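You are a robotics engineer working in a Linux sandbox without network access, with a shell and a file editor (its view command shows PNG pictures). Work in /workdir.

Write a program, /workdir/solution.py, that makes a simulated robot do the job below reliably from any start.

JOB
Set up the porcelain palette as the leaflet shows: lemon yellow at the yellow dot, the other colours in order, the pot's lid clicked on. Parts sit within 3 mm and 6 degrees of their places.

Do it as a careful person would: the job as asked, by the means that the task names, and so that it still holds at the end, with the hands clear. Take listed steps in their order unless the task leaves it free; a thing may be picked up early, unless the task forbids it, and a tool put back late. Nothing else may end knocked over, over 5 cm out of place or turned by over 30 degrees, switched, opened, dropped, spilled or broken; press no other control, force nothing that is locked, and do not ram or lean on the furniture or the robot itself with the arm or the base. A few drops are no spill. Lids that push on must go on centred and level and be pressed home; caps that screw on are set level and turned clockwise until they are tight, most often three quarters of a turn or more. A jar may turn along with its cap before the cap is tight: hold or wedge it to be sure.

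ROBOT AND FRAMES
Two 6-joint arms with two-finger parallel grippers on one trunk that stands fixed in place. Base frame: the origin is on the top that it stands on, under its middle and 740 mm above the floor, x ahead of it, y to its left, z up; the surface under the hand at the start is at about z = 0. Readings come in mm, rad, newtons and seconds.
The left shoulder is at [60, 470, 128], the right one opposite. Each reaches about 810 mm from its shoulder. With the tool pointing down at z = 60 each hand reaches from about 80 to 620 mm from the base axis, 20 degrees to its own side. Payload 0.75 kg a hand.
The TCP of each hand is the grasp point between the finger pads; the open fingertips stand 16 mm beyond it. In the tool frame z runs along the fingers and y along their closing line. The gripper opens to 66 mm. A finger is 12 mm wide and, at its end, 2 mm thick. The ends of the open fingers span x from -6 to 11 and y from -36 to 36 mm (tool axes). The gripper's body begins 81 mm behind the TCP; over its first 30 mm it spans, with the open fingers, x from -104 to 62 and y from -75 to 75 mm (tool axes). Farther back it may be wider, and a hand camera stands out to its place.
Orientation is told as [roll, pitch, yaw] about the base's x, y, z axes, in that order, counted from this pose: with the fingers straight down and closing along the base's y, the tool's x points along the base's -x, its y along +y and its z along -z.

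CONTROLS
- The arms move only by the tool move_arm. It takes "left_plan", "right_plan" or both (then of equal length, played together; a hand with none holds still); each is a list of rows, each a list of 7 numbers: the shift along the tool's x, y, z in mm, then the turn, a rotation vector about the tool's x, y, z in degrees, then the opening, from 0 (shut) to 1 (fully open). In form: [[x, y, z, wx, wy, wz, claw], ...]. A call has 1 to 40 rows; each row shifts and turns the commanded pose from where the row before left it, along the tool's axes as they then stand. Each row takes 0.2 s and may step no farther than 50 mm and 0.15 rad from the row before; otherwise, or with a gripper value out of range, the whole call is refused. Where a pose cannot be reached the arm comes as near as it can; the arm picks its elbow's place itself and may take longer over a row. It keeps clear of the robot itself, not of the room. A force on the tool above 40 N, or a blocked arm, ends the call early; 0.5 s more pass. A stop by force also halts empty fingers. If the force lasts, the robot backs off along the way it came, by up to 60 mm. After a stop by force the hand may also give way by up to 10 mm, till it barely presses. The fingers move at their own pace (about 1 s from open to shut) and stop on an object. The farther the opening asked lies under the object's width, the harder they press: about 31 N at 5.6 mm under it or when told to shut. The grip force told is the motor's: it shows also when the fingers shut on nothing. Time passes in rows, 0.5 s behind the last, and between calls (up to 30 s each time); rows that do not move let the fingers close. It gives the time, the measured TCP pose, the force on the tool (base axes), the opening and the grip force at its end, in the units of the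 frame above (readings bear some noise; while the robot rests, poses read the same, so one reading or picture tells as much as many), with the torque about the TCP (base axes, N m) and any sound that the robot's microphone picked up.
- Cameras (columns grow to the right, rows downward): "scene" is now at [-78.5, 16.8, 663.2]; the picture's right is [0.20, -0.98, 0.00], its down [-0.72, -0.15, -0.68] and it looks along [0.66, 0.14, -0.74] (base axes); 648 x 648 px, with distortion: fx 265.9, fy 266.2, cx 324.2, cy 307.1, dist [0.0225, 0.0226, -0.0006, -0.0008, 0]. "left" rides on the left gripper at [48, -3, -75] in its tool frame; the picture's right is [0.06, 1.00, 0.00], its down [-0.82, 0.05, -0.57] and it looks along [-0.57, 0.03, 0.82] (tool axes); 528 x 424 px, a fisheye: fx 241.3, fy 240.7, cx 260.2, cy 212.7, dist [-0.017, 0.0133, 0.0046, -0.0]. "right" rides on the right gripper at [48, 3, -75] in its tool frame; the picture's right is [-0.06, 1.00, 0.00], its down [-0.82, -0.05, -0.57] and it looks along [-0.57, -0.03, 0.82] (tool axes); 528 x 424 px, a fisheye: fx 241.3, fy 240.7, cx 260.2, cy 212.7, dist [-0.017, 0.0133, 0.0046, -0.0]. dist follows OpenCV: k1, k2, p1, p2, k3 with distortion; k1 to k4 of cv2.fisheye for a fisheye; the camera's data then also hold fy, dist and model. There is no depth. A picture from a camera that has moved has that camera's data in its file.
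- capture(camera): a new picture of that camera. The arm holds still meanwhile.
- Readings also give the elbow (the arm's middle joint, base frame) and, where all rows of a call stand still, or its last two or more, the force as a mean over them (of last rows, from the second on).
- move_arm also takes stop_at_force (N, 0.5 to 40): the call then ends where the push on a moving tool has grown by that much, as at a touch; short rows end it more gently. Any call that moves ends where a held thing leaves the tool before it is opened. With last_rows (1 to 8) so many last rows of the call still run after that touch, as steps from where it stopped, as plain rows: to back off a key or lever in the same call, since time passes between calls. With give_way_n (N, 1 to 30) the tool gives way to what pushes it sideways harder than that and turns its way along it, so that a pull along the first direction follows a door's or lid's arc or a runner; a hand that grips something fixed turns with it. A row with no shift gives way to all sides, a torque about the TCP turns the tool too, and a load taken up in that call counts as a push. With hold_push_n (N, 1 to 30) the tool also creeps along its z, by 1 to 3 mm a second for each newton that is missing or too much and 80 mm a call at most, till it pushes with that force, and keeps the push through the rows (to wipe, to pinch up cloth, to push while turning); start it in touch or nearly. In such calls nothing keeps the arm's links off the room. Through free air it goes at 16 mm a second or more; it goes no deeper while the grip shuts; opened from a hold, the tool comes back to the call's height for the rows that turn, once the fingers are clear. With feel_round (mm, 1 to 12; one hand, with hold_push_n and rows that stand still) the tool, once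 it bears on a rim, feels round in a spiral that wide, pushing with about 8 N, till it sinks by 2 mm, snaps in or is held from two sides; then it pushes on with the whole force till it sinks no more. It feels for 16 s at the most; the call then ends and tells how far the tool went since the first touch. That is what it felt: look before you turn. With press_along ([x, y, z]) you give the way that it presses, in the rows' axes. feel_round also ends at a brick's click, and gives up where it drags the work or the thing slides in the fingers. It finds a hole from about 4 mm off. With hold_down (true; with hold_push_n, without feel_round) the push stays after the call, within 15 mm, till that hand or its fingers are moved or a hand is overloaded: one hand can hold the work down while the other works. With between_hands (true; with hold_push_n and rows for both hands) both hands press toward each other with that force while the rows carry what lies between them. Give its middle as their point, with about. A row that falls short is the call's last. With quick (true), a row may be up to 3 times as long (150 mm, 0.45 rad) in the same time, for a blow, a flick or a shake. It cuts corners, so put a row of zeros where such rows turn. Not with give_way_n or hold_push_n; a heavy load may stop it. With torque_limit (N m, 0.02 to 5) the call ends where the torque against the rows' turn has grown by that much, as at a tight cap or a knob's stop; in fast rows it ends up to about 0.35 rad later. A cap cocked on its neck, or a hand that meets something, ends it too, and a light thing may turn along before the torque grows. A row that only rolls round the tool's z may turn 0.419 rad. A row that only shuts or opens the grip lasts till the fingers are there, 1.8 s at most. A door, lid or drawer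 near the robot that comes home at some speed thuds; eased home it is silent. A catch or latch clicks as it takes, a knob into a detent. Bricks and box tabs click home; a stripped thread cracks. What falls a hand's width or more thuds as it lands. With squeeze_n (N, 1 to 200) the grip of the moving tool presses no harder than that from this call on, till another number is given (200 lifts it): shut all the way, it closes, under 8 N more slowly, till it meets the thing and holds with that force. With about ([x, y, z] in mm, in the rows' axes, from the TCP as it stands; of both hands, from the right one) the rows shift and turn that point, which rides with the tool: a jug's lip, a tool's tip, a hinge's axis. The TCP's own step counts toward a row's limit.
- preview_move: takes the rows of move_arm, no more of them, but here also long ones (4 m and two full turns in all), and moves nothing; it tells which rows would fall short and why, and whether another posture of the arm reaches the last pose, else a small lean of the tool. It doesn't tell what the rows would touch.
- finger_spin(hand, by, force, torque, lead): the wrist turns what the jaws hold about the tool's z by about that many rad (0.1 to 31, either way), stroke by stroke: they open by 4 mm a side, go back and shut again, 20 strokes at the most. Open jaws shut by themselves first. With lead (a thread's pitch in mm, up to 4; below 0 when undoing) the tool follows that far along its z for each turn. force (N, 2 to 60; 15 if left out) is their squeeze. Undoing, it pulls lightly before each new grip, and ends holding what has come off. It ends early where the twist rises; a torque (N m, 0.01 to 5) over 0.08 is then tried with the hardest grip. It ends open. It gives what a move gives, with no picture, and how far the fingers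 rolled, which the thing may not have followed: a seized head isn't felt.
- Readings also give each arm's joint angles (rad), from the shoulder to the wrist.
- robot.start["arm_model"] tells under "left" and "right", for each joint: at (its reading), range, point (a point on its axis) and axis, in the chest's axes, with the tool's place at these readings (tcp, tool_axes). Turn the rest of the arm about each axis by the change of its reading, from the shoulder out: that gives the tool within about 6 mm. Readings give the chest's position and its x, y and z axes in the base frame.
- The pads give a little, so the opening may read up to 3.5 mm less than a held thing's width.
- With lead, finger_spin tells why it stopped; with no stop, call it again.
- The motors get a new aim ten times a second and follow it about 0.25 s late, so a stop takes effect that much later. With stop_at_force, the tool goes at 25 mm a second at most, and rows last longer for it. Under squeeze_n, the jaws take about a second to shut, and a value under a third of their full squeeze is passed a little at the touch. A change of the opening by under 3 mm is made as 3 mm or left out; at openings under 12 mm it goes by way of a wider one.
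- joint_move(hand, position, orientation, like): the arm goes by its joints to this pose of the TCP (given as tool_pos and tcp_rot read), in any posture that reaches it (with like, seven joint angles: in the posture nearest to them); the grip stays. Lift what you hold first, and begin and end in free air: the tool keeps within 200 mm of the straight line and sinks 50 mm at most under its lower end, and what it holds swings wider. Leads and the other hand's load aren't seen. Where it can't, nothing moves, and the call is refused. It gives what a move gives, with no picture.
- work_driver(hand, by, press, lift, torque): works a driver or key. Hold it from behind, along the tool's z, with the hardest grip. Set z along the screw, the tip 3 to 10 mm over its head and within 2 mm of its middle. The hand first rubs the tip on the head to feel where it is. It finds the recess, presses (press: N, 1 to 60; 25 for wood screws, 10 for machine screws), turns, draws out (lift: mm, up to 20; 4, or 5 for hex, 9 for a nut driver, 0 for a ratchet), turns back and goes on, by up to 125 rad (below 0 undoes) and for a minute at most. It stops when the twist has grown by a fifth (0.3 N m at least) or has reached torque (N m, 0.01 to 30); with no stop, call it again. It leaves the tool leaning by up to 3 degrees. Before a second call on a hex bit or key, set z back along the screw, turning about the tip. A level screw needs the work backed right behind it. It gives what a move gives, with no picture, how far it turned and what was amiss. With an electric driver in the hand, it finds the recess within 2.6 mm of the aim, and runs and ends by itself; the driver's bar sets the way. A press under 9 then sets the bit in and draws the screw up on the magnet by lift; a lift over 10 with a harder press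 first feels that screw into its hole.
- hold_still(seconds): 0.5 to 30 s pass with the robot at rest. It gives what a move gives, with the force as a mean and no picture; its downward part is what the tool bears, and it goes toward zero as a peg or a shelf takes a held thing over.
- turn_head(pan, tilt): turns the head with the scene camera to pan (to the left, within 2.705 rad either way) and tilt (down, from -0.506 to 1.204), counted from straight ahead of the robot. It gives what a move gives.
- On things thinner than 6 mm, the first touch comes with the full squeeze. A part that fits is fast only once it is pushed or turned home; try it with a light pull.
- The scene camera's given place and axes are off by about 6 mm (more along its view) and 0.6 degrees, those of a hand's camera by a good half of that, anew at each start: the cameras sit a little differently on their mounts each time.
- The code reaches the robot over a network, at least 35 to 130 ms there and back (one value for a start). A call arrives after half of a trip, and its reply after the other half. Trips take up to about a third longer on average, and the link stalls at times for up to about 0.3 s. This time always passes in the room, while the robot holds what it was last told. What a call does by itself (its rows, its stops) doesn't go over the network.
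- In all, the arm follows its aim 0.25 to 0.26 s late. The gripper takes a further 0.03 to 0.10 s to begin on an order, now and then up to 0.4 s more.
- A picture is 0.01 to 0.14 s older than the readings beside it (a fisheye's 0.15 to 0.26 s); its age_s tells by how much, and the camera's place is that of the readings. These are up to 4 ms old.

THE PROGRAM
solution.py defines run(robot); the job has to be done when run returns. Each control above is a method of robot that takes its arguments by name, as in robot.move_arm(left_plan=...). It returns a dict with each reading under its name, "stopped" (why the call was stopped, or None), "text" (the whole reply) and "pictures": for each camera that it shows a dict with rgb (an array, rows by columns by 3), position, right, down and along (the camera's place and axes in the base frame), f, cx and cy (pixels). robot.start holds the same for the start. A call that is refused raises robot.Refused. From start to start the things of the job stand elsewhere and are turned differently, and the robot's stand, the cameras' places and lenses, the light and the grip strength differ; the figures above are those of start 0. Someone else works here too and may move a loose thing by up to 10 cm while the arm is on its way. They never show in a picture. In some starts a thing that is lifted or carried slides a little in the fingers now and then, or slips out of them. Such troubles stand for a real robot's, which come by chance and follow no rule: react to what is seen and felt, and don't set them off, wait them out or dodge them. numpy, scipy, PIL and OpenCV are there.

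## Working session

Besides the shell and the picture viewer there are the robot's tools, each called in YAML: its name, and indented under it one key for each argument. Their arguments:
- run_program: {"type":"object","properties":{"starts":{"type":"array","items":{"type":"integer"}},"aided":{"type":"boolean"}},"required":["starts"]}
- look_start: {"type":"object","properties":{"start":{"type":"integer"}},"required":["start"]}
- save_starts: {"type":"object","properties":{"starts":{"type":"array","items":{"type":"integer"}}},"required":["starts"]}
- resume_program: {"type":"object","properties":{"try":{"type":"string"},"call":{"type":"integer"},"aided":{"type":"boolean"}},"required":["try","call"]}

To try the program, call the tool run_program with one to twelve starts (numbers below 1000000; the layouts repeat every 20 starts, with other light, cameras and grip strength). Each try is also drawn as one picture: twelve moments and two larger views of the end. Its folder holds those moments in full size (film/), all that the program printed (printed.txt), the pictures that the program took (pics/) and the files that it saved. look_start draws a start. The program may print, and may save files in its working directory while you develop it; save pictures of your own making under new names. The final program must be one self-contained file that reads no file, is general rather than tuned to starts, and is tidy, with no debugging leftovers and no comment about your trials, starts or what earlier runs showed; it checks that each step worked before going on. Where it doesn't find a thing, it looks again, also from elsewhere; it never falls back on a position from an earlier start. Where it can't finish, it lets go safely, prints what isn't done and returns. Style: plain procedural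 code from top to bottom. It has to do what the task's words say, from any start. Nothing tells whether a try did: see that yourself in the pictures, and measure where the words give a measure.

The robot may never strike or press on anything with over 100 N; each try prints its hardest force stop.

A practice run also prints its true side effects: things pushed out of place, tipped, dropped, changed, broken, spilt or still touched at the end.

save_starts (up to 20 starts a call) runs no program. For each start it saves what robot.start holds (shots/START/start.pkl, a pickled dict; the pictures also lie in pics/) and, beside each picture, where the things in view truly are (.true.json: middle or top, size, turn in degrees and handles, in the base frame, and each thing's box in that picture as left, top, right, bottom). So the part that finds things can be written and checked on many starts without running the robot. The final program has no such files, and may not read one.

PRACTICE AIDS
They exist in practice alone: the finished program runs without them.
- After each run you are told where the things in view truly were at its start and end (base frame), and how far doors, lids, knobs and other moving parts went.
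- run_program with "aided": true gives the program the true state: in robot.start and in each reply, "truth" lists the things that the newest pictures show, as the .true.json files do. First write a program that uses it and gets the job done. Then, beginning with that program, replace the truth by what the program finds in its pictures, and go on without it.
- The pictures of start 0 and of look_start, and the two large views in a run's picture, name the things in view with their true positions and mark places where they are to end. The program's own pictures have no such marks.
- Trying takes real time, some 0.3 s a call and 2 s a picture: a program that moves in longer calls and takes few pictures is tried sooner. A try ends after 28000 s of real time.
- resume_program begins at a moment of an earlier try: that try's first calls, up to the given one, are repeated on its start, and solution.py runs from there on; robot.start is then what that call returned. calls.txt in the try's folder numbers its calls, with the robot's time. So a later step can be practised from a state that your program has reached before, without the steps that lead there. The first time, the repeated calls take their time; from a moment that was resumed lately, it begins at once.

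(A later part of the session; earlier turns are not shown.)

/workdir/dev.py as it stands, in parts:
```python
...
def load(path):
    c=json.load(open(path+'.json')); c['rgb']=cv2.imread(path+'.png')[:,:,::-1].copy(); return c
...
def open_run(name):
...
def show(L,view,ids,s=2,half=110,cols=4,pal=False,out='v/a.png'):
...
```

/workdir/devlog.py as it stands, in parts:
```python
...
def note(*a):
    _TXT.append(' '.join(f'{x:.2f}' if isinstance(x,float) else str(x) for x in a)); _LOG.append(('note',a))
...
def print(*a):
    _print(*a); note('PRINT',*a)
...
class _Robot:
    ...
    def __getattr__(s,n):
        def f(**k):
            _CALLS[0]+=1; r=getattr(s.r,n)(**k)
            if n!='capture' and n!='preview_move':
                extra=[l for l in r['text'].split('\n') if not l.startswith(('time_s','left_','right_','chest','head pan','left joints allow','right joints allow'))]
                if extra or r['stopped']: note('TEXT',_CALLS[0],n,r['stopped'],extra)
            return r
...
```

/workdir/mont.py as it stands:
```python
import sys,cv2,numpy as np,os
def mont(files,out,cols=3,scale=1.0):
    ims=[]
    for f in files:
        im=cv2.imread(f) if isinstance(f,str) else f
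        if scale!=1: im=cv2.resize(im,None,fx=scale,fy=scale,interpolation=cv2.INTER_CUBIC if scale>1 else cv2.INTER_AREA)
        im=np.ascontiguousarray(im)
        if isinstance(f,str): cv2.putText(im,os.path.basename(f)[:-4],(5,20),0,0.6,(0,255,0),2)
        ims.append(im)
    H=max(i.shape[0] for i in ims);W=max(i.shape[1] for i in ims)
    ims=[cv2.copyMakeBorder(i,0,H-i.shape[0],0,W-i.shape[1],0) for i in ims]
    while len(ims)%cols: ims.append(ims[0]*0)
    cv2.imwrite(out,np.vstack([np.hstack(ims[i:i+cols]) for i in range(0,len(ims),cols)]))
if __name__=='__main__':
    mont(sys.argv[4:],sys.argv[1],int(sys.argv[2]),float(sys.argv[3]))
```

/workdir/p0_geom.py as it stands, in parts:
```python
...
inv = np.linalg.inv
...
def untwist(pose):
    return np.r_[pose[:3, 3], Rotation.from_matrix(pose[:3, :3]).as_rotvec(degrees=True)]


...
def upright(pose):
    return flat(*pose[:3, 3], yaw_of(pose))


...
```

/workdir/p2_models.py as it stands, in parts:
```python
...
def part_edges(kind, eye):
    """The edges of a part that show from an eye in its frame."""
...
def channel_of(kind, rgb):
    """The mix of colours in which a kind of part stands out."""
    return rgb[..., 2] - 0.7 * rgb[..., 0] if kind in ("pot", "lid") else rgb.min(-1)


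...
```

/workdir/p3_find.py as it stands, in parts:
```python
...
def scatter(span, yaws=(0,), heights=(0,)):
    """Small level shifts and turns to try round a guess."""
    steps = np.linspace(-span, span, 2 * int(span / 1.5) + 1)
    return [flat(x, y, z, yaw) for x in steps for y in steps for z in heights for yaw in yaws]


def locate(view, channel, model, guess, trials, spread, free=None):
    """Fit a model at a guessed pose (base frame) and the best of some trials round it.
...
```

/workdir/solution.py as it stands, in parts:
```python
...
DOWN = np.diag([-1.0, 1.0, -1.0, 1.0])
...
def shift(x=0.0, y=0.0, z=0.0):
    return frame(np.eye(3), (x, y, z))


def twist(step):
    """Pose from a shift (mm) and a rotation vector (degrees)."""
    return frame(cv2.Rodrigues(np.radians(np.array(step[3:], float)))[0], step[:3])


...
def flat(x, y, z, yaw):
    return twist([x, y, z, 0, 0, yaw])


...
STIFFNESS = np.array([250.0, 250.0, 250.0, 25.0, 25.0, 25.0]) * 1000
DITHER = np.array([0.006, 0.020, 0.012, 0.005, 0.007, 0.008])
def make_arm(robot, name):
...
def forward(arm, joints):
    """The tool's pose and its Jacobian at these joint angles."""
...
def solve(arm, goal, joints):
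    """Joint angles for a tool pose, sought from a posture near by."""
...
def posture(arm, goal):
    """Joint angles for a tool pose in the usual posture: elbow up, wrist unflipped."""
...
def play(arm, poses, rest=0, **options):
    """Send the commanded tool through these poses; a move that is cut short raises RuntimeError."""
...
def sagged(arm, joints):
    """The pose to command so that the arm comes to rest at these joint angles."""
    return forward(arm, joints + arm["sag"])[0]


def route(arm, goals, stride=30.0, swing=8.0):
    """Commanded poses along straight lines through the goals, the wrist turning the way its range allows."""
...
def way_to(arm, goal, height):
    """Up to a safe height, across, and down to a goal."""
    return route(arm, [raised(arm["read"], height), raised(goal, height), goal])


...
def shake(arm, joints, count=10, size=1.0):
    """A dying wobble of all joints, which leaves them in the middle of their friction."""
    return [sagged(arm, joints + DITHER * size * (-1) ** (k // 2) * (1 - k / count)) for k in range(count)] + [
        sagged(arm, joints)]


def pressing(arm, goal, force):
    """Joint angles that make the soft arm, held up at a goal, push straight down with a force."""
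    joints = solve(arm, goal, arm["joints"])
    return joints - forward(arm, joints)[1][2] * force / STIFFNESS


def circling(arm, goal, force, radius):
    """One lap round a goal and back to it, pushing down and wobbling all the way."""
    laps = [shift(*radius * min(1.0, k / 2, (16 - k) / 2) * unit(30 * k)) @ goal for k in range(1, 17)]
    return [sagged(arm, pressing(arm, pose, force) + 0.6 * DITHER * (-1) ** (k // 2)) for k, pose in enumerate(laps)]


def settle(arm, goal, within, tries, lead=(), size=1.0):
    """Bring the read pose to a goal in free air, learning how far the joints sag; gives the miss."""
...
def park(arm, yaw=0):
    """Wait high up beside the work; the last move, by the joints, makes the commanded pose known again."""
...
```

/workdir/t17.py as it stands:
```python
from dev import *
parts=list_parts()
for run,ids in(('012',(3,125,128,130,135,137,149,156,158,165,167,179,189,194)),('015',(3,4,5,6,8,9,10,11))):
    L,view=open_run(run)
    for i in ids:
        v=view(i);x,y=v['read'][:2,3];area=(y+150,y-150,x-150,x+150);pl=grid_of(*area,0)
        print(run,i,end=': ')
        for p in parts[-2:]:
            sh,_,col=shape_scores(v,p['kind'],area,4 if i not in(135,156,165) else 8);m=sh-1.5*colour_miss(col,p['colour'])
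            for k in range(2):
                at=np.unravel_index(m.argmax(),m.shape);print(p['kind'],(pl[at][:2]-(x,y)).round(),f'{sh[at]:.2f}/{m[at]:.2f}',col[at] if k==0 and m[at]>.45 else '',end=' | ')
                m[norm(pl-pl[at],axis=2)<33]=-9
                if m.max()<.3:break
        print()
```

View /workdir/runs/017_start3/film.png

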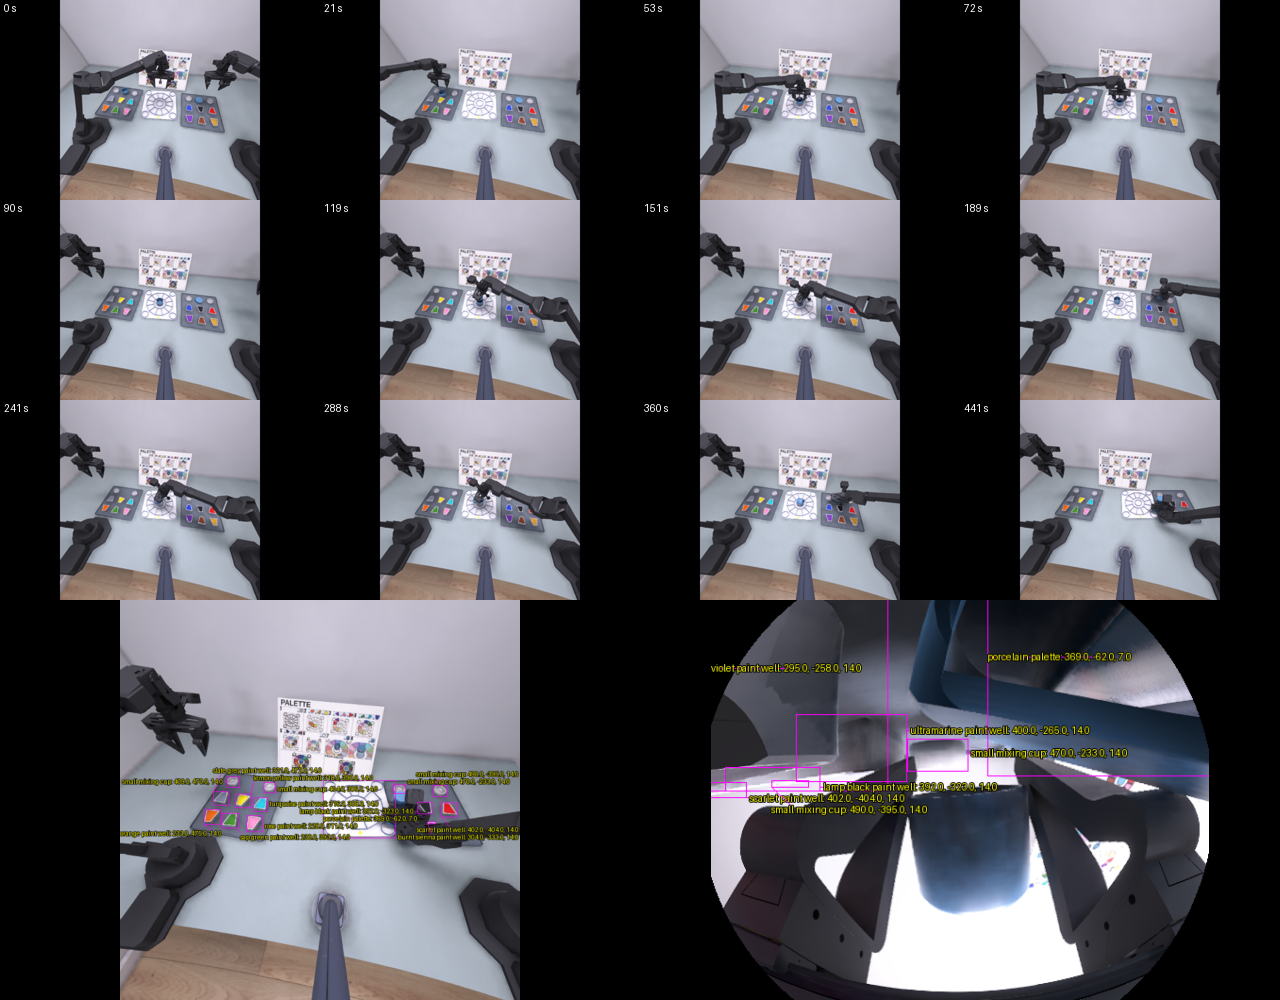

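```bash
cd /workdir && sed -i "s/'right joints allow'))\]/'right joints allow','stops so far'))]/" devlog.py; grep -v "^settle\|None \['stops so" runs/017_start3/notes.txt | cut -c1-170 | sed -n '108,190p'; cat > t14.py <<'E'
from dev import *
L,view=open_run('017')
show(L,view,[5,6,9,10,15,16,17,19],s=2,half=120,cols=4)
E
python3 t14.py
```

```text
held [-0.8 -0.1  1.2 -0.4  0.1 -0. ] 21 0.53 25 54.90
SLID
palette [ 0.2 -0.5  0.2  0.  -0.  -0.1] 387 0.86
off [-0.3 -0.1 -0.8 -0.3  0.3 -0.3]
#view 26 call 129
held [-0.4 -0.1  1.  -0.9 -1.5  0. ] 25 0.62 28 54.90
palette [-0.4  0.1  0.1 -0.   0.1  0. ] 367 0.83
off [ 1.4 -0.1  2.9 -0.  -0.7  0.2]
#view 27 call 134
held [-0.4  0.   0.8 -0.3 -1.5  0. ] 27 0.68 27 54.90
palette [ 0.1 -0.1 -0.   0.  -0.   0. ] 376 0.84
off [ 1.9 -0.3  2.1  0.2 -0.4 -0.1]
#view 28 call 139
held [-0.5  0.   1.2 -0.5 -3.4  0. ] 28 0.70 27 54.90
SLID
palette [ 0.2  0.1  0.1  0.  -0.1  0. ] 378 0.85
off [ 0.1  0.6  2.7 -0.5 -3.6  0. ]
bear 4 0 [-0.  -0.4  5.9] [-0.31, -2.11, 14.3]
height 14.40
bear 4 1.50 [ 0.3 -2.3  3.6] [-4.99, -11.37, 11.78]
height 12.10
bear 4 2.50 [ 0.7 -4.2  1.2] [-4.54, -11.07, 9.18]
height 9.70
bear 4 3.50 [-0.4 -5.7 -3.3] [-10.5, -21.07, 6.91]
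height 5.20
bear 7 0.00 [ -3.3  -9.5 -14.7] [-2.81, -6.86, 9.61]
height -11.00
bear 7 0.00 [-2.  -4.4 -5.9] [-1.43, -3.61, 9.01]
height -16.90
bear 7 0.00 [-0.3 -0.7  0. ] [4.0, 5.88, 12.79]
height -16.90
bear 12 0.00 [-0.9 -0.9 -0.3] [3.1, 6.01, 17.51]
bear 17 0.00 [-1.1 -1.5  0.2] [5.9, 10.56, 23.08]
bear 22 0.00 [ -6.7  -6.8 -16.3] [10.63, 20.83, 19.69]
TEXT 150 move_arm stopped in row 7 (right hand): the force on the tool passed its limit at 42 N (the readings are from after the stop); the commanded pose is now the meas
PRINT lid: stopped in row 7 (right hand): the force on the tool passed its limit at 42 N (the readings are from after the stop); the commanded pose is now the measured on
plan right 2.38 True [  0. -28.   0.]
#view 29 call 166
found 9.43 {'lid': 0.96, 'cup 4': 0.69}
first [ 418.3 -209.9    6.1] [13.8  0.8 -3.3] [-0.5 -1.4] 0.34 47 0.90
plan right 2.26 True [  0. -28.   0.]
#view 30 call 171
second [ 418.1 -210.7    6. ] [-0.5 -1.8] 0.34 51 0.98 17.98
gripped 54.60 32.60
#view 31 call 177
held [-0.8  0.   0.4  0.   0.3 -0. ] 39 0.97 39 54.60
#view 32 call 179
held [-0.5 -0.4  0.6 -0.7  0.3  0. ] 24 0.62 28 54.60
palette [-2.7 -3.   0.6  1.6  0.2 -0.8] 387 0.88
#view 33 call 182
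held [-0.4 -0.8  0.5 -1.   2.3  0. ] 26 0.67 25 54.60
palette [-0.1 -0.8  0.3 -0.1  0.1 -0.1] 377 0.86
off [ 0.3  0.5 -1.7 -0.   0.  -0. ]
#view 34 call 187
held [ 1.  -1.3  1.  -2.9  1.4 -0. ] 23 0.57 27 54.60
SLID
palette [-0.3  0.2 -0.   0.1 -0.   0. ] 365 0.86
off [ 3.7 -1.4  4.6 -3.   0.7  0.1]
#view 35 call 192
held [ 9.8 -0.  -1.4 -2.9 14.6  1.2] 28 0.65 28 54.60
SLID
palette [ 0.1 -0.4  0.1 -0.1 -0.1 -0.1] 368 0.83
off [11.1 -0.8  3.7 -2.8 14.2  1.1]
#view 36 call 197
held [ 8.7 -2.2 -0.6  1.2 15.9  1.4] 26 0.54 26 54.60
SLID
palette [ 0.7 -1.2  0.5 -0.1  0.  -0.2] 403 0.82
off [10.4 -1.6  5.8  1.1 15.3  1.7]
TEXT 198 move_arm None ["right hand out of reach, approached as far as the arm can: row 1 (row 1: the arm can't take that pose from this posture; short by 4.0 mm and 0.03
PRINT lid: out of reach
TEXT 200 move_arm stopped in row 23 (right hand): the force on the tool passed its limit at 44 N (the readings are from after the stop); the commanded pose is now the mea
PRINT lid: stopped in row 23 (right hand): the force on the tool passed its limit at 44 N (the readings are from after the stop); the commanded pose is now the measured o
TEXT 202 move_arm stopped in row 7 (right hand): the force on the tool passed its limit at 40 N (the readings are from after the stop); the commanded pose is now the meas
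PRINT lid: stopped in row 7 (right hand): the force on the tool passed its limit at 40 N (the readings are from after the stop); the commanded pose is now the measured on
TEXT 204 move_arm stopped in row 6 (right hand): the force on the tool passed its limit at 40 N (the readings are from after the stop); the commanded pose is now the meas
PRINT lid: stopped in row 6 (right hand): the force on the tool passed its limit at 40 N (the readings are from after the stop); the commanded pose is now the measured on
TEXT 206 move_arm stopped in row 6 (right hand): the force on the tool passed its limit at 43 N (the readings are from after the stop); the commanded pose is now the meas
PRINT lid: stopped in row 6 (right hand): the force on the tool passed its limit at 43 N (the readings are from after the stop); the commanded pose is now the measured on
TEXT 208 move_arm stopped in row 5 (right hand): the force on the tool passed its limit at 47 N (the readings are from after the stop); the commanded pose is now the meas
PRINT lid: stopped in row 5 (right hand): the force on the tool passed its limit at 47 N (the readings are from after the stop); the commanded pose is now the measured on
TEXT 210 move_arm stopped in row 5 (right hand): the force on the tool passed its limit at 40 N (the readings are from after the stop); the commanded pose is now the meas
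```

View /workdir/v/a.png

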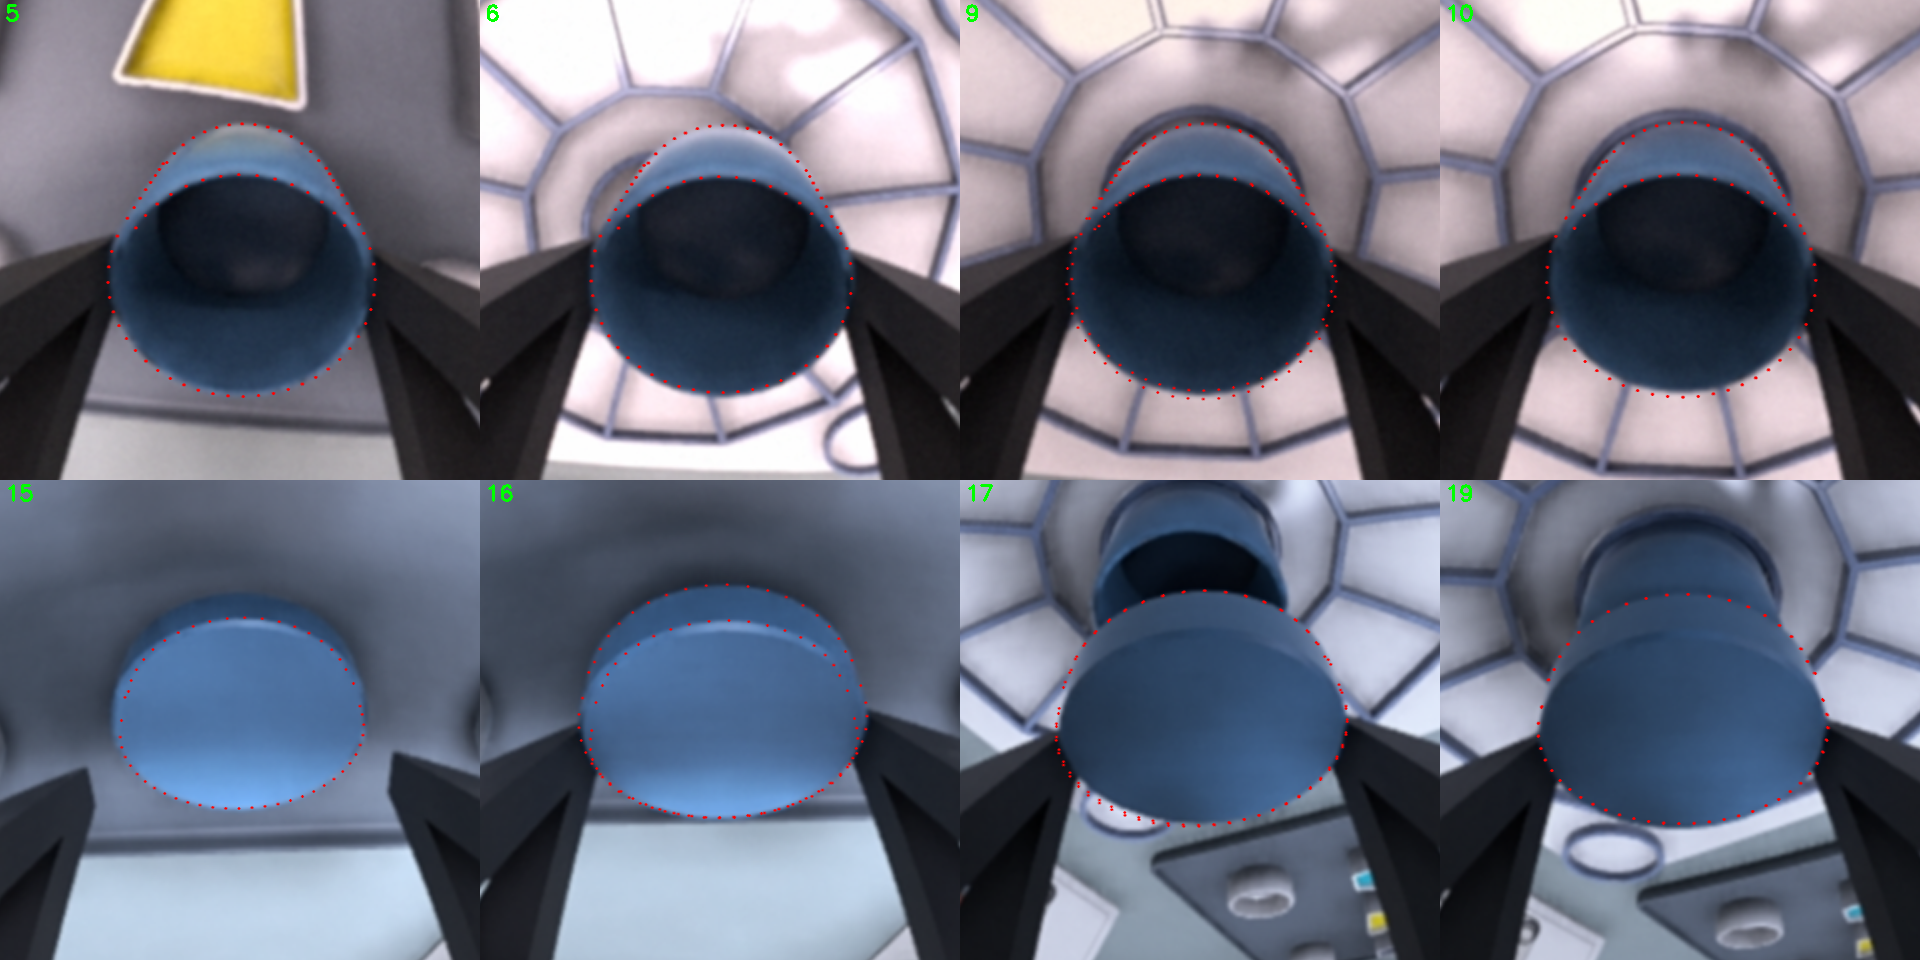

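```bash
cd /workdir && cat > t19.py <<'E'
from dev import *
import dev
def chans(rgb):
    return dict(old=rgb[...,2]-.7*rgb[...,0],
      ratio=150*np.log((rgb[...,2]+10)/(rgb[...,0]+10)),
      ratio30=220*np.log((rgb[...,2]+35)/(rgb[...,0]+35)),
      diff=1.5*(rgb[...,2]-rgb[...,0]))
for run,kind,groups in(('017','pot',[(5,6,7,8,9)]),('017','lid',[(16,17,18,19),(23,24,25),(31,32,33)]),('012','lid',[(181,182,183,184),(206,207),(211,212)])):
    L,view=open_run(run);P={l[1]:l for l in L if l[0]=='part'}
    for g in groups:
        V=[view(i) for i in g];held=inv(V[0]['read'])@P[g[0]][4][0]
        for name in('old','ratio','ratio30','diff'):
            print(kind,name.ljust(8),end='')
            for v in V:
                T,h,s=locate(v,chans(v['rgb'])[name],lambda e:part_edges(kind,e),v['read']@held,[],[2,2,2,2,2,.01])
                print(untwist(inv(v['read']@held)@T)[:5].round(1),f'{s:.2f}',end=' ')
            print()
for run,kind,ids in(('017','pot',(3,4,11)),('017','lid',(13,14,15,20,22,29,30)),('012','lid',(179,180,205,210))):
    L,view=open_run(run);P={l[1]:l for l in L if l[0]=='part'}
    for i in ids:
        v=view(i);print(kind,i,end=' ')
        for name in('old','ratio','ratio30','diff'):
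            T,h,s=locate(v,chans(v['rgb'])[name],lambda e:part_edges(kind,e),upright(P[i][4][0]),scatter(6,heights=(-5,0,5)),[5,5,8,4,4,.01])
            print(T[:3,3].round(1),(T[:2,2]*57).round(1),f'{s:.2f}',end=' | ')
        print()
E
python3 t19.py
```

```text
pot old     [ 0. -0. -0. -0.  0.] 0.98 [-0.   0.1  0.8  0.2 -0.1] 0.75 [-0.1 -0.   0.9  0.1 -0.1] 0.75 [ 0.1  0.   0.9  0.  -0.2] 0.83 [-0.1  0.1  1.   0.1 -0.1] 0.78 
pot ratio   [-0.5  0.4 -1.4  0.4  2.2] 0.72 [ 0.3 -0.2 -2.5 -0.4  1.6] 0.64 [-0.2  0.4 -2.2  0.3  2. ] 0.70 [-3.5 -0.1 -0.   0.1  5.2] 0.70 [ 0.2  0.3 -2.4  0.5  1.7] 0.60 
pot ratio30 [-0.5  0.3 -1.1  0.4  1.8] 0.72 [ 0.3 -0.2 -2.3 -0.4  1.3] 0.77 [-0.1  0.5 -1.9  0.6  1.7] 0.72 [-3.6 -0.1  0.2 -0.4  4.9] 0.75 [ 0.3 -0.1 -2.3 -0.3  1.3] 0.67 
pot diff    [-0.1  0.  -0.3 -0.   0.3] 0.88 [ 0.3 -0.1 -1.2 -0.2 -0. ] 0.83 [ 0.2  0.1 -1.   0.   0.1] 0.86 [ 2.1  0.1 -2.   0.1 -1.8] 0.69 [ 0.4  0.2 -1.1  0.2 -0.2] 0.85 
lid old     [-0.2 -0.   0.3  0.1  0.4] 0.90 [-0.6 -0.3  0.8 -0.9  0.5] 0.57 [-1.  -0.1  1.4 -0.1  0.3] 0.47 [-0.6  0.1 -0.1  0.9  1.9] 0.54 
lid ratio   [-0.6  0.   0.7 -0.1 -1.1] 0.73 [-0.4 -0.2 -0.5  1.4 -1.1] 0.69 [-0.9 -0.4 -0.   1.5 -1. ] 0.69 [-0.   0.1 -0.2  0.2  0.2] 0.49 
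lid ratio30 [-0.4  0.1  0.5 -0.  -1. ] 0.76 [-0.2 -0.  -0.6  0.9 -0.9] 0.71 [-0.3 -0.1 -0.5  0.8 -1.5] 0.71 [-0.1  0.1 -0.1  0.3  0.1] 0.54 
lid diff    [-0.1 -0.   0.2  0.   0.1] 0.93 [-0.2  0.   0.   0.6  0.6] 0.80 [-0.4 -0.1  0.2  0.6  0.2] 0.88 [-0.3  0.1  0.2  0.4  0.1] 0.56 
lid old     [-0.2 -0.   0.2  0.   0.3] 1.00 [-0.4  0.1  0.7 -0.7  0.1] 0.53 [-0.8 -0.1  1.2 -0.4  0.1] 0.53 
lid ratio   [-0.6 -0.   0.3  0.3 -1.3] 0.90 [ 0.1  0.1 -0.7  0.3  0.2] 0.72 [ 0.2 -0.  -0.7  0.5  0. ] 0.72 
lid ratio30 [-0.4 -0.   0.2  0.2 -1.1] 0.90 [ 0.2  0.1 -0.6  0.5  0.1] 0.75 [ 0.2  0.  -0.7  0.3 -0. ] 0.80 
lid diff    [-0.2 -0.   0.2 -0.1  0.2] 1.00 [ 0.   0.2 -0.2  0.8  0.4] 0.85 [-0.   0.2 -0.2  0.6  0.1] 0.88 
lid old     [-0.2  0.   0.2  0.   0.2] 0.97 [-0.4 -0.3  0.5 -0.7  0.1] 0.62 [-0.4 -0.8  0.4 -1.   2.3] 0.64 
lid ratio   [-0.4 -0.  -0.2 -0.5  0.2] 0.79 [ 0.4  0.1 -0.1  0.5  0.4] 0.62 [ 0.2 -0.1 -0.9  1.3  0.7] 0.59 
lid ratio30 [-0.5 -0.   0.  -0.4  0.4] 0.82 [ 0.3  0.1 -0.   0.5  0.4] 0.72 [ 0.4 -0.1 -0.9  1.3  0.9] 0.72 
lid diff    [-0.3  0.   0.1 -0.1  0.4] 0.97 [ 0.2 -0.2  0.  -0.2  0. ] 0.90 [ 0.4  0.  -0.5 -0.1  2. ] 0.85 
lid old     [ 1.3 -0.1 -1.9  0.   0.3] 0.97 [ 1.6 -0.6 -1.8  0.7  1. ] 0.70 [ 1.   0.1 -1.   1.4  1.7] 0.73 [ 1.3 -0.5 -1.7 -0.8  1.2] 0.80 
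lid ratio   [ 0.6 -0.2 -1.3  0.2  0.5] 0.79 [ 2.  -0.2 -2.5  0.7  0.3] 0.85 [ 1.9 -0.4 -2.5 -0.3  0.8] 0.78 [ 1.4 -0.4 -1.8 -1.2  1.2] 0.78 
lid ratio30 [ 0.7 -0.1 -1.4  0.2  0.5] 0.84 [ 1.9 -0.2 -2.4  0.6  0.4] 0.85 [ 1.8 -0.4 -2.5 -0.3  0.8] 0.80 [ 1.4 -0.3 -1.8 -1.1  1.2] 0.80 
lid diff    [ 1.3 -0.1 -1.9 -0.   0.2] 0.97 [ 1.7 -0.1 -2.2  0.3  0.2] 0.85 [ 1.5 -0.3 -2.1 -0.3  0.6] 0.85 [ 1.2 -0.3 -1.6 -0.6  1. ] 0.82 
lid old     [ 0.8  0.  -2.6  0.2  0.5] 0.95 [ 1.9 -0.   1.1 -1.   0.1] 0.46 
lid ratio   [ 0.8 -0.1 -3.1  0.5  0.6] 0.77 [ 1.9  0.2  1.2 -0.2  0.3] 0.59 
lid ratio30 [ 0.9  0.  -3.2  0.3  0.3] 0.79 [ 2.   0.1  1.  -0.5  0. ] 0.61 
lid diff    [ 1.1  0.1 -3.1 -0.1  0.4] 0.86 [ 1.9  0.1  1.4 -0.7 -0. ] 0.51 
lid old     [ 0.8  0.1 -2.4 -0.   0.7] 0.81 [ 1.  -0.4  1.1  0.5 -0.2] 0.36 
lid ratio   [ 0.6 -0.1 -2.6  1.7  0.3] 0.74 [ 2.1 -0.3  1.2 -1.   1.1] 0.55 
lid ratio30 [ 0.8 -0.1 -2.8  1.4  0.1] 0.76 [ 2.1 -0.2  1.  -0.7  0.8] 0.60 
lid diff    [ 0.9  0.  -2.8  0.5  0.3] 0.83 [ 2.  -0.1  1.2 -0.6  0.8] 0.45 
pot 3 [376.9 393.7   2.7] [-0.5  2.1] 0.96 | [379.5 392.1  -2.2] [-0.3  4.4] 0.72 | [378.  393.1   5.3] [-3.1  2.2] 0.86 | [377.9 393.5   2.2] [-1.8  2.4] 1.00 | 
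pot 4 [377.1 394.8   3.7] [0.3 1.5] 0.94 | [377.5 393.9   0.6] [2.2 2.4] 0.62 | [377.2 394.2   2.1] [1.9 2.6] 0.65 | [377.2 394.6   3.3] [0.3 1.7] 0.97 | 
pot 11 [339.7  81.3   8.4] [0.9 1. ] 0.87 | [341.9  81.2   3.2] [0.9 1. ] 0.71 | [342.   81.2   3.6] [0.5 1. ] 0.76 | [340.8  81.1   6.4] [0.1 1.1] 0.86 | 
lid 13 [ 420.5 -219.     2.7] [4.8 0.2] 0.77 | [ 416.4 -220.     6. ] [-0.7 -0.6] 0.96 | [ 416.5 -219.9    5.8] [-0.8 -0.7] 0.98 | [ 417.  -219.7    4.9] [-1.7 -1.7] 1.00 | 
lid 14 [ 419.7 -219.3    2.2] [ 4.6 -0.9] 0.77 | [ 415.8 -219.6    5.6] [-0.5 -1.1] 1.00 | [ 415.9 -219.6    5.4] [-0.8 -1. ] 1.00 | [ 416.7 -219.4    3.9] [-2.2 -1.1] 0.98 | 
lid 15 [ 415.9 -220.1    4.5] [-1.7 -1.3] 0.87 | [ 415.8 -220.2    4.7] [-2.2 -1.3] 0.90 | [ 415.8 -220.2    4.7] [-2.2 -1.5] 0.92 | [ 415.9 -220.1    4.5] [-1.8 -1.4] 0.87 | 
lid 20 [ 396.7 -213.5    5.8] [ 0.3 -1.3] 0.82 | [ 395.7 -213.7    7.8] [ 0.5 -1.4] 0.94 | [ 395.9 -213.6    7.4] [ 0.2 -1.3] 0.96 | [ 396.6 -213.5    6. ] [-0.1 -1.3] 0.85 | 
lid 22 [ 396.4 -214.4    6.1] [-0.3 -1.5] 0.90 | [ 396.2 -214.5    6.4] [-1.3 -1.4] 0.90 | [ 396.3 -214.5    6.2] [-1.2 -1.5] 0.92 | [ 396.4 -214.4    6. ] [-0.6 -1.5] 0.94 | 
lid 29 [ 418.4 -209.9    6. ] [-0.6 -1.5] 0.88 | [ 417.7 -210.     7.4] [-0.8 -1.3] 1.00 | [ 417.8 -210.     7. ] [-0.9 -1.3] 1.00 | [ 418.3 -209.9    6.1] [-0.8 -1.5] 0.96 | 
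lid 30 [ 418.1 -210.7    6. ] [-0.4 -1.8] 0.98 | [ 417.6 -210.8    6.7] [-0.7 -1.6] 0.96 | [ 417.7 -210.8    6.6] [-0.5 -1.6] 0.98 | [ 418.1 -210.7    5.9] [-0.6 -1.7] 0.98 | 
lid 179 [ 418.2 -227.9    4. ] [-1.1  0.7] 1.00 | [ 416.9 -228.     6.6] [0.5 1. ] 1.00 | [ 417.1 -228.     6.2] [0.3 1. ] 1.00 | [ 417.9 -227.9    4.4] [-0.8  0.8] 1.00 | 
lid 180 [ 417.5 -226.8    4.2] [-1.2  1.2] 0.98 | [ 416.9 -226.8    5. ] [-1.1  1.4] 0.98 | [ 417.  -226.8    5. ] [-1.1  1.5] 0.98 | [ 417.4 -226.8    4.2] [-1.4  1.4] 1.00 | 
lid 205 [320.2  63.6  11.9] [0.4 0.6] 0.81 | [320.2  63.5  12. ] [0.8 1.4] 0.83 | [320.2  63.5  12. ] [0.6 1.3] 0.83 | [320.2  63.6  12.1] [0.5 1.2] 0.85 | 
lid 210 [321.9  64.9  11.4] [-2.5  0.7] 0.88 | [321.9  64.9  11.9] [0.4 1.7] 0.79 | [321.9  64.9  11.9] [0.  1.6] 0.79 | [321.8  64.9  12. ] [-0.9  1.3] 0.87 | 
```

```bash
cd /workdir && sed -i 's/return rgb\[..., 2\] - 0.7 \* rgb\[..., 0\] if kind/return 1.5 * (rgb[..., 2] - rgb[..., 0]) if kind/' p2_models.py && cat > exp.py <<'E'

def run(robot):
    arm=make_arm(robot,'right');park(arm);park(make_arm(robot,'left'));arm['opening']=0
    rng=np.random.default_rng(0);D=[]
    for xy,yaw,lean in(((140,-150),70,0),((140,60),80,-25),((470,-520),0,0)):
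        goal=flat(*xy,0,yaw)@DOWN@twist([0,0,0,0,lean,0])@shift(-3,0,-16)
        settle(arm,shift(z=20)@goal,1.5,4,way_to(arm,shift(z=20)@goal,110))
        j=posture(arm,shift(z=-8)@goal)
        play(arm,route(arm,[shift(z=-8)@goal],4),rest=2)
        for k in range(22):
            d=DITHER*rng.normal(size=6)*np.array([1,.5,.7,2.5,2.5,3])
            try: r=play(arm,[sagged(arm,j+d)],rest=4)
            except RuntimeError as e: print(e);break
            D.append((xy,solve(arm,arm['aim'],j),arm['joints'],forward(arm,arm['joints'])[1],r['right_mean force'],r['right_ft_torque']))
        play(arm,route(arm,[shift(z=60)@goal],10))
    _pickle.dump(D,open('stiff.pkl','wb'))
E
cat p[0-9]_*.py exp.py devlog.py > solution.py; sed -i 's/parts\[-2:\]/parts[-2:]/' t17.py; python3 t17.py | cut -c1-150 | grep -v "^012 1[356]5\|^012 156"
```

```text
012 3: pot [90.  0.] 0.66/0.58 [0.33 0.49 0.64] | lid [94. -2.] 0.65/0.54 [0.4  0.59 0.74] | 
012 125: pot [ -6. -86.] 0.86/0.76 [0.34 0.5  0.64] | lid [-10. -90.] 0.53/0.36  | 
012 128: pot [-6. 76.] 0.82/0.74 [0.26 0.39 0.51] | lid [-10.  76.] 0.59/0.45 [0.33 0.47 0.6 ] | 
012 130: pot [-4. 78.] 0.48/0.41  | lid [-6. 88.] 0.67/0.57 [0.35 0.51 0.67] | 
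012 137: pot [ 90. -72.] 0.68/0.55 [0.39 0.56 0.73] | lid [ 98. -72.] 0.53/0.47 [0.42 0.62 0.8 ] | 
012 149: pot [  2. -14.] 0.62/0.29  | lid [  4. -84.] 0.74/0.57 [0.54 0.7  0.86] | 
012 158: pot [-20.   6.] 0.54/0.20  | lid [-10.  88.] 1.10/0.97 [0.55 0.79 0.99] | 
012 167: pot [2. 6.] 0.97/0.90 [0.3  0.44 0.56] | lid [36. 16.] 0.39/0.27  | 
012 179: pot [-14. -10.] 0.23/-0.00  | lid [ 8. -2.] 1.06/0.96 [0.43 0.62 0.77] | 
012 189: pot [ 40. -30.] 0.29/0.22  | lid [-6. -2.] 1.06/0.94 [0.36 0.51 0.66] | 
012 194: pot [58. -2.] 0.42/0.27  | lid [ 0. -2.] 1.01/0.88 [0.4  0.56 0.7 ] | lid [96. 14.] 0.60/0.33  | 
015 3: pot [10.  0.] 0.98/0.86 [0.22 0.32 0.42] | lid [-80. -94.] 0.59/0.34  | 
015 4: pot [10.  4.] 0.89/0.78 [0.23 0.33 0.45] | lid [-74. -94.] 0.49/0.27  | 
015 5: pot [10.  6.] 0.84/0.75 [0.27 0.38 0.51] | pot [-6. 66.] 0.63/0.32  | lid [12.  6.] 0.62/0.44  | lid [64. 14.] 0.53/0.39  | 
015 6: pot [42.  2.] 0.81/0.74 [0.23 0.36 0.48] | pot [32. 60.] 0.61/0.31  | lid [34.  2.] 0.53/0.46 [0.33 0.5  0.66] | 
015 8: pot [  0. -52.] 0.36/0.02  | lid [12. 14.] 1.08/0.98 [0.42 0.64 0.78] | lid [-80. 106.] 0.73/0.39  | 
015 9: pot [ -4. -54.] 0.40/0.05  | lid [ 8. 10.] 1.07/0.98 [0.4  0.6  0.75] | 
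015 10: pot [-16. -52.] 0.49/0.11  | lid [10. 12.] 1.04/0.93 [0.41 0.58 0.74] | 
015 11: pot [ 32. -52.] 0.44/0.03  | lid [38. 10.] 1.01/0.92 [0.48 0.68 0.86] | 
```

run_program:
  starts: [3]

```text
start 3: the program ran to its end; ended at 128 s after 62 calls; force stops 2, the hardest at 44 N; side effects: none; picture: runs/018_start3/film.png
truly, at the start (base frame, mm): porcelain palette middle [342.0, 82.0, 7.0], turned -85.0 degrees; lemon yellow paint well middle [318.0, 390.0, 14.0], turned -97.0 degrees; ochre paint well middle [242.0, -307.0, 14.0], turned -90.0 degrees; orange paint well middle [233.0, 475.0, 14.0], turned -87.0 degrees; scarlet paint well middle [330.0, -307.0, 14.0], turned 85.0 degrees; rose paint well middle [228.0, 311.0, 14.0], turned -92.0 degrees; violet paint well middle [242.0, -143.0, 14.0], turned -85.0 degrees; ultramarine paint well middle [330.0, -143.0, 14.0], turned 85.0 degrees; turquoise paint well middle [316.0, 308.0, 14.0], turned 88.0 degrees; sap green paint well middle [230.0, 393.0, 14.0], turned 93.0 degrees; burnt sienna paint well middle [242.0, -225.0, 14.0], turned 85.0 degrees; slate grey paint well middle [321.0, 472.0, 14.0], turned 88.0 degrees; lamp black paint well middle [330.0, -225.0, 14.0], turned -85.0 degrees; small mixing cup middle [409.0, 470.0, 14.0], turned -92.0 degrees; small mixing cup middle [404.0, 306.0, 14.0], turned -92.0 degrees; small mixing cup middle [418.0, -143.0, 14.0], turned -90.0 degrees
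truly, at the end (base frame, mm): porcelain palette middle [342.0, 82.0, 7.0], turned -85.0 degrees; lemon yellow paint well middle [318.0, 390.0, 14.0], turned -97.0 degrees; ochre paint well middle [242.0, -307.0, 14.0], turned -90.0 degrees; orange paint well middle [233.0, 475.0, 14.0], turned -87.0 degrees; scarlet paint well middle [330.0, -307.0, 14.0], turned 85.0 degrees; rose paint well middle [228.0, 311.0, 14.0], turned -92.0 degrees; violet paint well middle [242.0, -143.0, 14.0], turned -85.0 degrees; ultramarine paint well middle [330.0, -143.0, 14.0], turned 85.0 degrees; turquoise paint well middle [316.0, 308.0, 14.0], turned 88.0 degrees; sap green paint well middle [230.0, 393.0, 14.0], turned 93.0 degrees; burnt sienna paint well middle [242.0, -225.0, 14.0], turned 85.0 degrees; slate grey paint well middle [321.0, 472.0, 14.0], turned 88.0 degrees; lamp black paint well middle [330.0, -225.0, 14.0], turned -85.0 degrees; small mixing cup middle [409.0, 470.0, 14.0], turned -92.0 degrees; small mixing cup middle [404.0, 306.0, 14.0], turned -92.0 degrees; small mixing cup middle [418.0, -143.0, 14.0], turned -90.0 degrees
stopped in row 3 (right hand): the force on the tool passed its limit at 44 N (the readings are from after the stop); the commanded pose is now the measured one
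stopped in row 3 (right hand): the force on the tool passed its limit at 40 N (the readings are from after the stop); the commanded pose is now the measured one
```

```bash
cd /workdir && cat > t20.py <<'E'
from dev import *
D=pickle.load(open(glob.glob('runs/018*/stiff.pkl')[0],'rb'))
for xy in sorted({d[0] for d in D}):
    S=[d for d in D if d[0]==xy]
    dq=np.array([d[2]-d[1] for d in S]);tau=np.array([d[3].T@np.r_[d[4],np.array(d[5])*1000] for d in S])/1000
    print(xy,len(S),'F range',np.array([d[4] for d in S]).min(0),np.array([d[4] for d in S]).max(0))
    for j in range(6):
        A=np.c_[dq[:,j],np.ones(len(S))];c=np.linalg.lstsq(A,tau[:,j],rcond=None)[0];r=tau[:,j]-A@c
        print('  joint',j,'K %.1f'%c[0],'zero at %.4f'%(-c[1]/c[0]),'res %.3f'%r.std(),'tau sd %.2f'%tau[:,j].std(),'dq sd %.4f'%dq[:,j].std())
E
python3 t20.py
```

```text
(140, -150) 3 F range [ -5.77 -15.54  25.63] [-1.06 -5.26 34.36]
  joint 0 K 52.3 zero at -0.0019 res 0.061 tau sd 0.47 dq sd 0.0089
  joint 1 K 202.5 zero at 0.0268 res 0.301 tau sd 1.07 dq sd 0.0051
  joint 2 K 154.6 zero at 0.0086 res 0.229 tau sd 1.15 dq sd 0.0073
  joint 3 K 148.2 zero at -0.0013 res 0.210 tau sd 0.25 dq sd 0.0009
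  joint 4 K 136.5 zero at 0.0126 res 0.849 tau sd 0.87 dq sd 0.0014
  joint 5 K 11.4 zero at 0.0038 res 0.044 tau sd 0.13 dq sd 0.0103
(140, 60) 22 F range [ -4.2  -17.74   6.95] [ 1.57  9.16 24.15]
  joint 0 K 75.1 zero at 0.0005 res 0.215 tau sd 0.47 dq sd 0.0055
  joint 1 K 187.9 zero at 0.0165 res 1.331 tau sd 2.12 dq sd 0.0088
  joint 2 K 215.5 zero at 0.0057 res 1.197 tau sd 1.82 dq sd 0.0063
  joint 3 K 6.6 zero at 0.0001 res 0.108 tau sd 0.12 dq sd 0.0062
  joint 4 K 57.7 zero at 0.0013 res 0.842 tau sd 1.00 dq sd 0.0092
  joint 5 K 5.3 zero at -0.0005 res 0.069 tau sd 0.08 dq sd 0.0081
(470, -520) 17 F range [-14.84  -2.25   0.59] [12.34  2.95 25.33]
  joint 0 K 63.7 zero at 0.0038 res 0.110 tau sd 0.39 dq sd 0.0058
  joint 1 K 174.8 zero at 0.0230 res 1.152 tau sd 2.16 dq sd 0.0104
  joint 2 K 286.7 zero at 0.0045 res 1.209 tau sd 2.26 dq sd 0.0066
  joint 3 K 44.5 zero at 0.0177 res 0.127 tau sd 0.28 dq sd 0.0057
  joint 4 K 113.1 zero at 0.0007 res 0.991 tau sd 1.66 dq sd 0.0118
  joint 5 K 7.3 zero at -0.0097 res 0.065 tau sd 0.07 dq sd 0.0046
```

```bash
cd /workdir && cat > t20.py <<'E'
from dev import *
D=pickle.load(open(glob.glob('runs/018*/stiff.pkl')[0],'rb'))
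for xy in sorted({d[0] for d in D})[1:]:
    S=[d for d in D if d[0]==xy]
    for rows,name in((slice(0,3),'force'),(slice(3,6),'torque')):
        A=np.array([(inv(d[3].T)*(d[2]-d[1])[None]*1000)[rows] for d in S]);b=np.array([np.r_[d[4],np.array(d[5])*1000][rows] for d in S])
        A=(A-A.mean(0)).reshape(-1,6);b=(b-b.mean(0)).ravel()
        K=np.linalg.lstsq(A,b,rcond=None)[0];r=b-A@K
        print(xy,name,K,'sd',np.sqrt(np.diag(inv(A.T@A)))*r.std(),'res',r.std().round(2),b.std().round(2))
    for d in S[:8]: print((d[2]-d[1])*1e3,d[4],d[5])
E
python3 t20.py
```

```text
(140, 60) force [ 59.63 205.88 129.69 -16.91  50.23  -1.83] sd [44.57 17.33 16.76 53.1  17.09 21.82] res 2.34 4.8
(140, 60) torque [-0.1   7.44 13.12  0.19 23.04  0.  ] sd [11.83  9.21  4.97  2.31  2.01  1.58] res 126.36 222.45
[ -2.07 -22.31   0.34   2.19  14.85  -0.28] [-0.93, -10.64, 17.93] [-0.64, 0.16, -0.03]
[  4.53 -19.17  -4.29   6.71   2.02 -10.56] [-1.88, -6.73, 12.87] [-0.15, -0.03, 0.07]
[  1.47 -24.35  -2.45   0.04  13.38  -8.26] [-0.72, -6.43, 18.98] [-0.69, 0.05, 0.01]
[ -3.02 -29.02  -9.82 -11.17 -15.2   10.85] [0.43, -4.67, 13.47] [0.36, 0.02, -0.02]
[ -6.02 -33.35 -11.29   4.54  10.2   -2.18] [-1.55, -12.87, 22.36] [-0.32, -0.01, 0.02]
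[  8.34 -27.74  -2.33  -0.04  15.37  -1.49] [-2.1, -9.2, 21.7] [-0.77, 0.04, 0.02]
[  4.4  -12.61 -12.45   9.53 -12.37  -7.28] [1.18, 9.16, 11.51] [-0.33, 0.14, -0.03]
[ -1.98 -35.98  -6.89   4.7   -1.67  -6.63] [-2.16, -17.56, 20.95] [0.05, 0.05, 0.01]
(470, -520) force [ 75.51 208.23 205.43 -80.99  77.21 -13.77] sd [ 54.36  19.26  22.7  540.49  17.66  66.11] res 2.7 5.89
(470, -520) torque [-22.06   9.    -3.84   5.53  16.86   4.46] sd [22.12  6.8   6.67  8.31  2.63  5.69] res 139.08 217.32
[11.47  3.75  4.74 26.93  3.68 -6.4 ] [-5.94, 2.4, 9.02] [0.16, -0.09, -0.09]
[  8.06   0.81 -12.99  17.65  -0.05  -4.66] [9.92, -0.63, 13.12] [0.01, 0.32, -0.02]
[ -2.87  -7.29 -12.12  13.37  -5.76  -7.38] [-0.86, -1.25, 10.64] [0.01, -0.39, -0.01]
[ 0.11  1.94 10.49 11.83 22.21 -4.17] [-11.69, 0.44, 10.97] [-0.04, 0.67, 0.0]
[  7.01  10.17  -6.26  20.98  -6.72 -10.75] [12.34, -0.77, 2.98] [0.12, 0.08, -0.08]
[  9.86 -14.18  -2.36  22.42  16.66   0.54] [-3.51, 1.6, 21.61] [0.17, 0.7, -0.16]
[ -5.68   0.6    1.13  10.24   8.17 -15.42] [-10.1, -0.42, 9.11] [-0.2, -0.15, 0.12]
[  7.39  -6.58   5.65  26.2   11.99 -14.03] [-8.16, 2.19, 13.05] [0.15, 0.32, -0.04]
```

```bash
cd /workdir && cat > exp.py <<'E'

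def run(robot):
    arm=make_arm(robot,'right');park(arm);park(make_arm(robot,'left'));arm['opening']=0
    D=[]
    for xy,yaw,lean in(((140,-60),80,-12),((140,60),80,-28),((470,-520),0,0)):
        goal=flat(*xy,0,yaw)@DOWN@twist([0,0,0,0,lean,0])@shift(-3,0,-16)
        settle(arm,shift(z=25)@goal,.7,6,way_to(arm,shift(z=25)@goal,110))
        for z in range(20,-12,-2):
            play(arm,shake(arm,posture(arm,shift(z=z)@goal),6,.7),rest=2)
            if arm['read'][2,3]-goal[2,3]-z>3: break
        goal=shift(z=arm['read'][2,3]-goal[2,3])@goal
        for K4 in(25,50,200):
          STIFFNESS[:]=np.array([70,200,200,K4,K4,K4])*1000.
          for F in(4,12,4,12):
            try: r=play(arm,circling(arm,goal,F,5)+circling(arm,goal,F,2.5)[::-1]+shake(arm,pressing(arm,goal,F),6,.6),rest=2)
            except RuntimeError as e: print(e);break
            note(xy,K4,F,(arm['read']-goal)[:3,3],r['right_mean force'])
            D.append((xy,solve(arm,arm['aim'],arm['joints'])-arm['sag'],arm['joints'],forward(arm,arm['joints'])[1],r['right_mean force'],r['right_ft_torque']))
        play(arm,route(arm,[shift(z=60)@goal],10))
    _pickle.dump(D,open('stiff.pkl','wb'))
E
cat p[0-9]_*.py exp.py devlog.py > solution.py
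```

```text
(no output)
```

run_program:
  starts: [3]

```text
start 3: the program ran to its end; ended at 498 s after 128 calls; force stops 0; side effects: none; picture: runs/019_start3/film.png
truly, at the start (base frame, mm): porcelain palette middle [342.0, 82.0, 7.0], turned -85.0 degrees; lemon yellow paint well middle [318.0, 390.0, 14.0], turned -97.0 degrees; ochre paint well middle [242.0, -307.0, 14.0], turned -90.0 degrees; orange paint well middle [233.0, 475.0, 14.0], turned -87.0 degrees; scarlet paint well middle [330.0, -307.0, 14.0], turned 85.0 degrees; rose paint well middle [228.0, 311.0, 14.0], turned -92.0 degrees; violet paint well middle [242.0, -143.0, 14.0], turned -85.0 degrees; ultramarine paint well middle [330.0, -143.0, 14.0], turned 85.0 degrees; turquoise paint well middle [316.0, 308.0, 14.0], turned 88.0 degrees; sap green paint well middle [230.0, 393.0, 14.0], turned 93.0 degrees; burnt sienna paint well middle [242.0, -225.0, 14.0], turned 85.0 degrees; slate grey paint well middle [321.0, 472.0, 14.0], turned 88.0 degrees; lamp black paint well middle [330.0, -225.0, 14.0], turned -85.0 degrees; small mixing cup middle [409.0, 470.0, 14.0], turned -92.0 degrees; small mixing cup middle [404.0, 306.0, 14.0], turned -92.0 degrees; small mixing cup middle [418.0, -143.0, 14.0], turned -90.0 degrees
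truly, at the end (base frame, mm): porcelain palette middle [342.0, 82.0, 7.0], turned -85.0 degrees; lemon yellow paint well middle [318.0, 390.0, 14.0], turned -97.0 degrees; ochre paint well middle [242.0, -307.0, 14.0], turned -90.0 degrees; orange paint well middle [233.0, 475.0, 14.0], turned -87.0 degrees; scarlet paint well middle [330.0, -307.0, 14.0], turned 85.0 degrees; rose paint well middle [228.0, 311.0, 14.0], turned -92.0 degrees; violet paint well middle [242.0, -143.0, 14.0], turned -85.0 degrees; ultramarine paint well middle [330.0, -143.0, 14.0], turned 85.0 degrees; turquoise paint well middle [316.0, 308.0, 14.0], turned 88.0 degrees; sap green paint well middle [230.0, 393.0, 14.0], turned 93.0 degrees; burnt sienna paint well middle [242.0, -225.0, 14.0], turned 85.0 degrees; slate grey paint well middle [321.0, 472.0, 14.0], turned 88.0 degrees; lamp black paint well middle [330.0, -225.0, 14.0], turned -85.0 degrees; small mixing cup middle [409.0, 470.0, 14.0], turned -92.0 degrees; small mixing cup middle [404.0, 306.0, 14.0], turned -92.0 degrees; small mixing cup middle [418.0, -143.0, 14.0], turned -90.0 degrees
```

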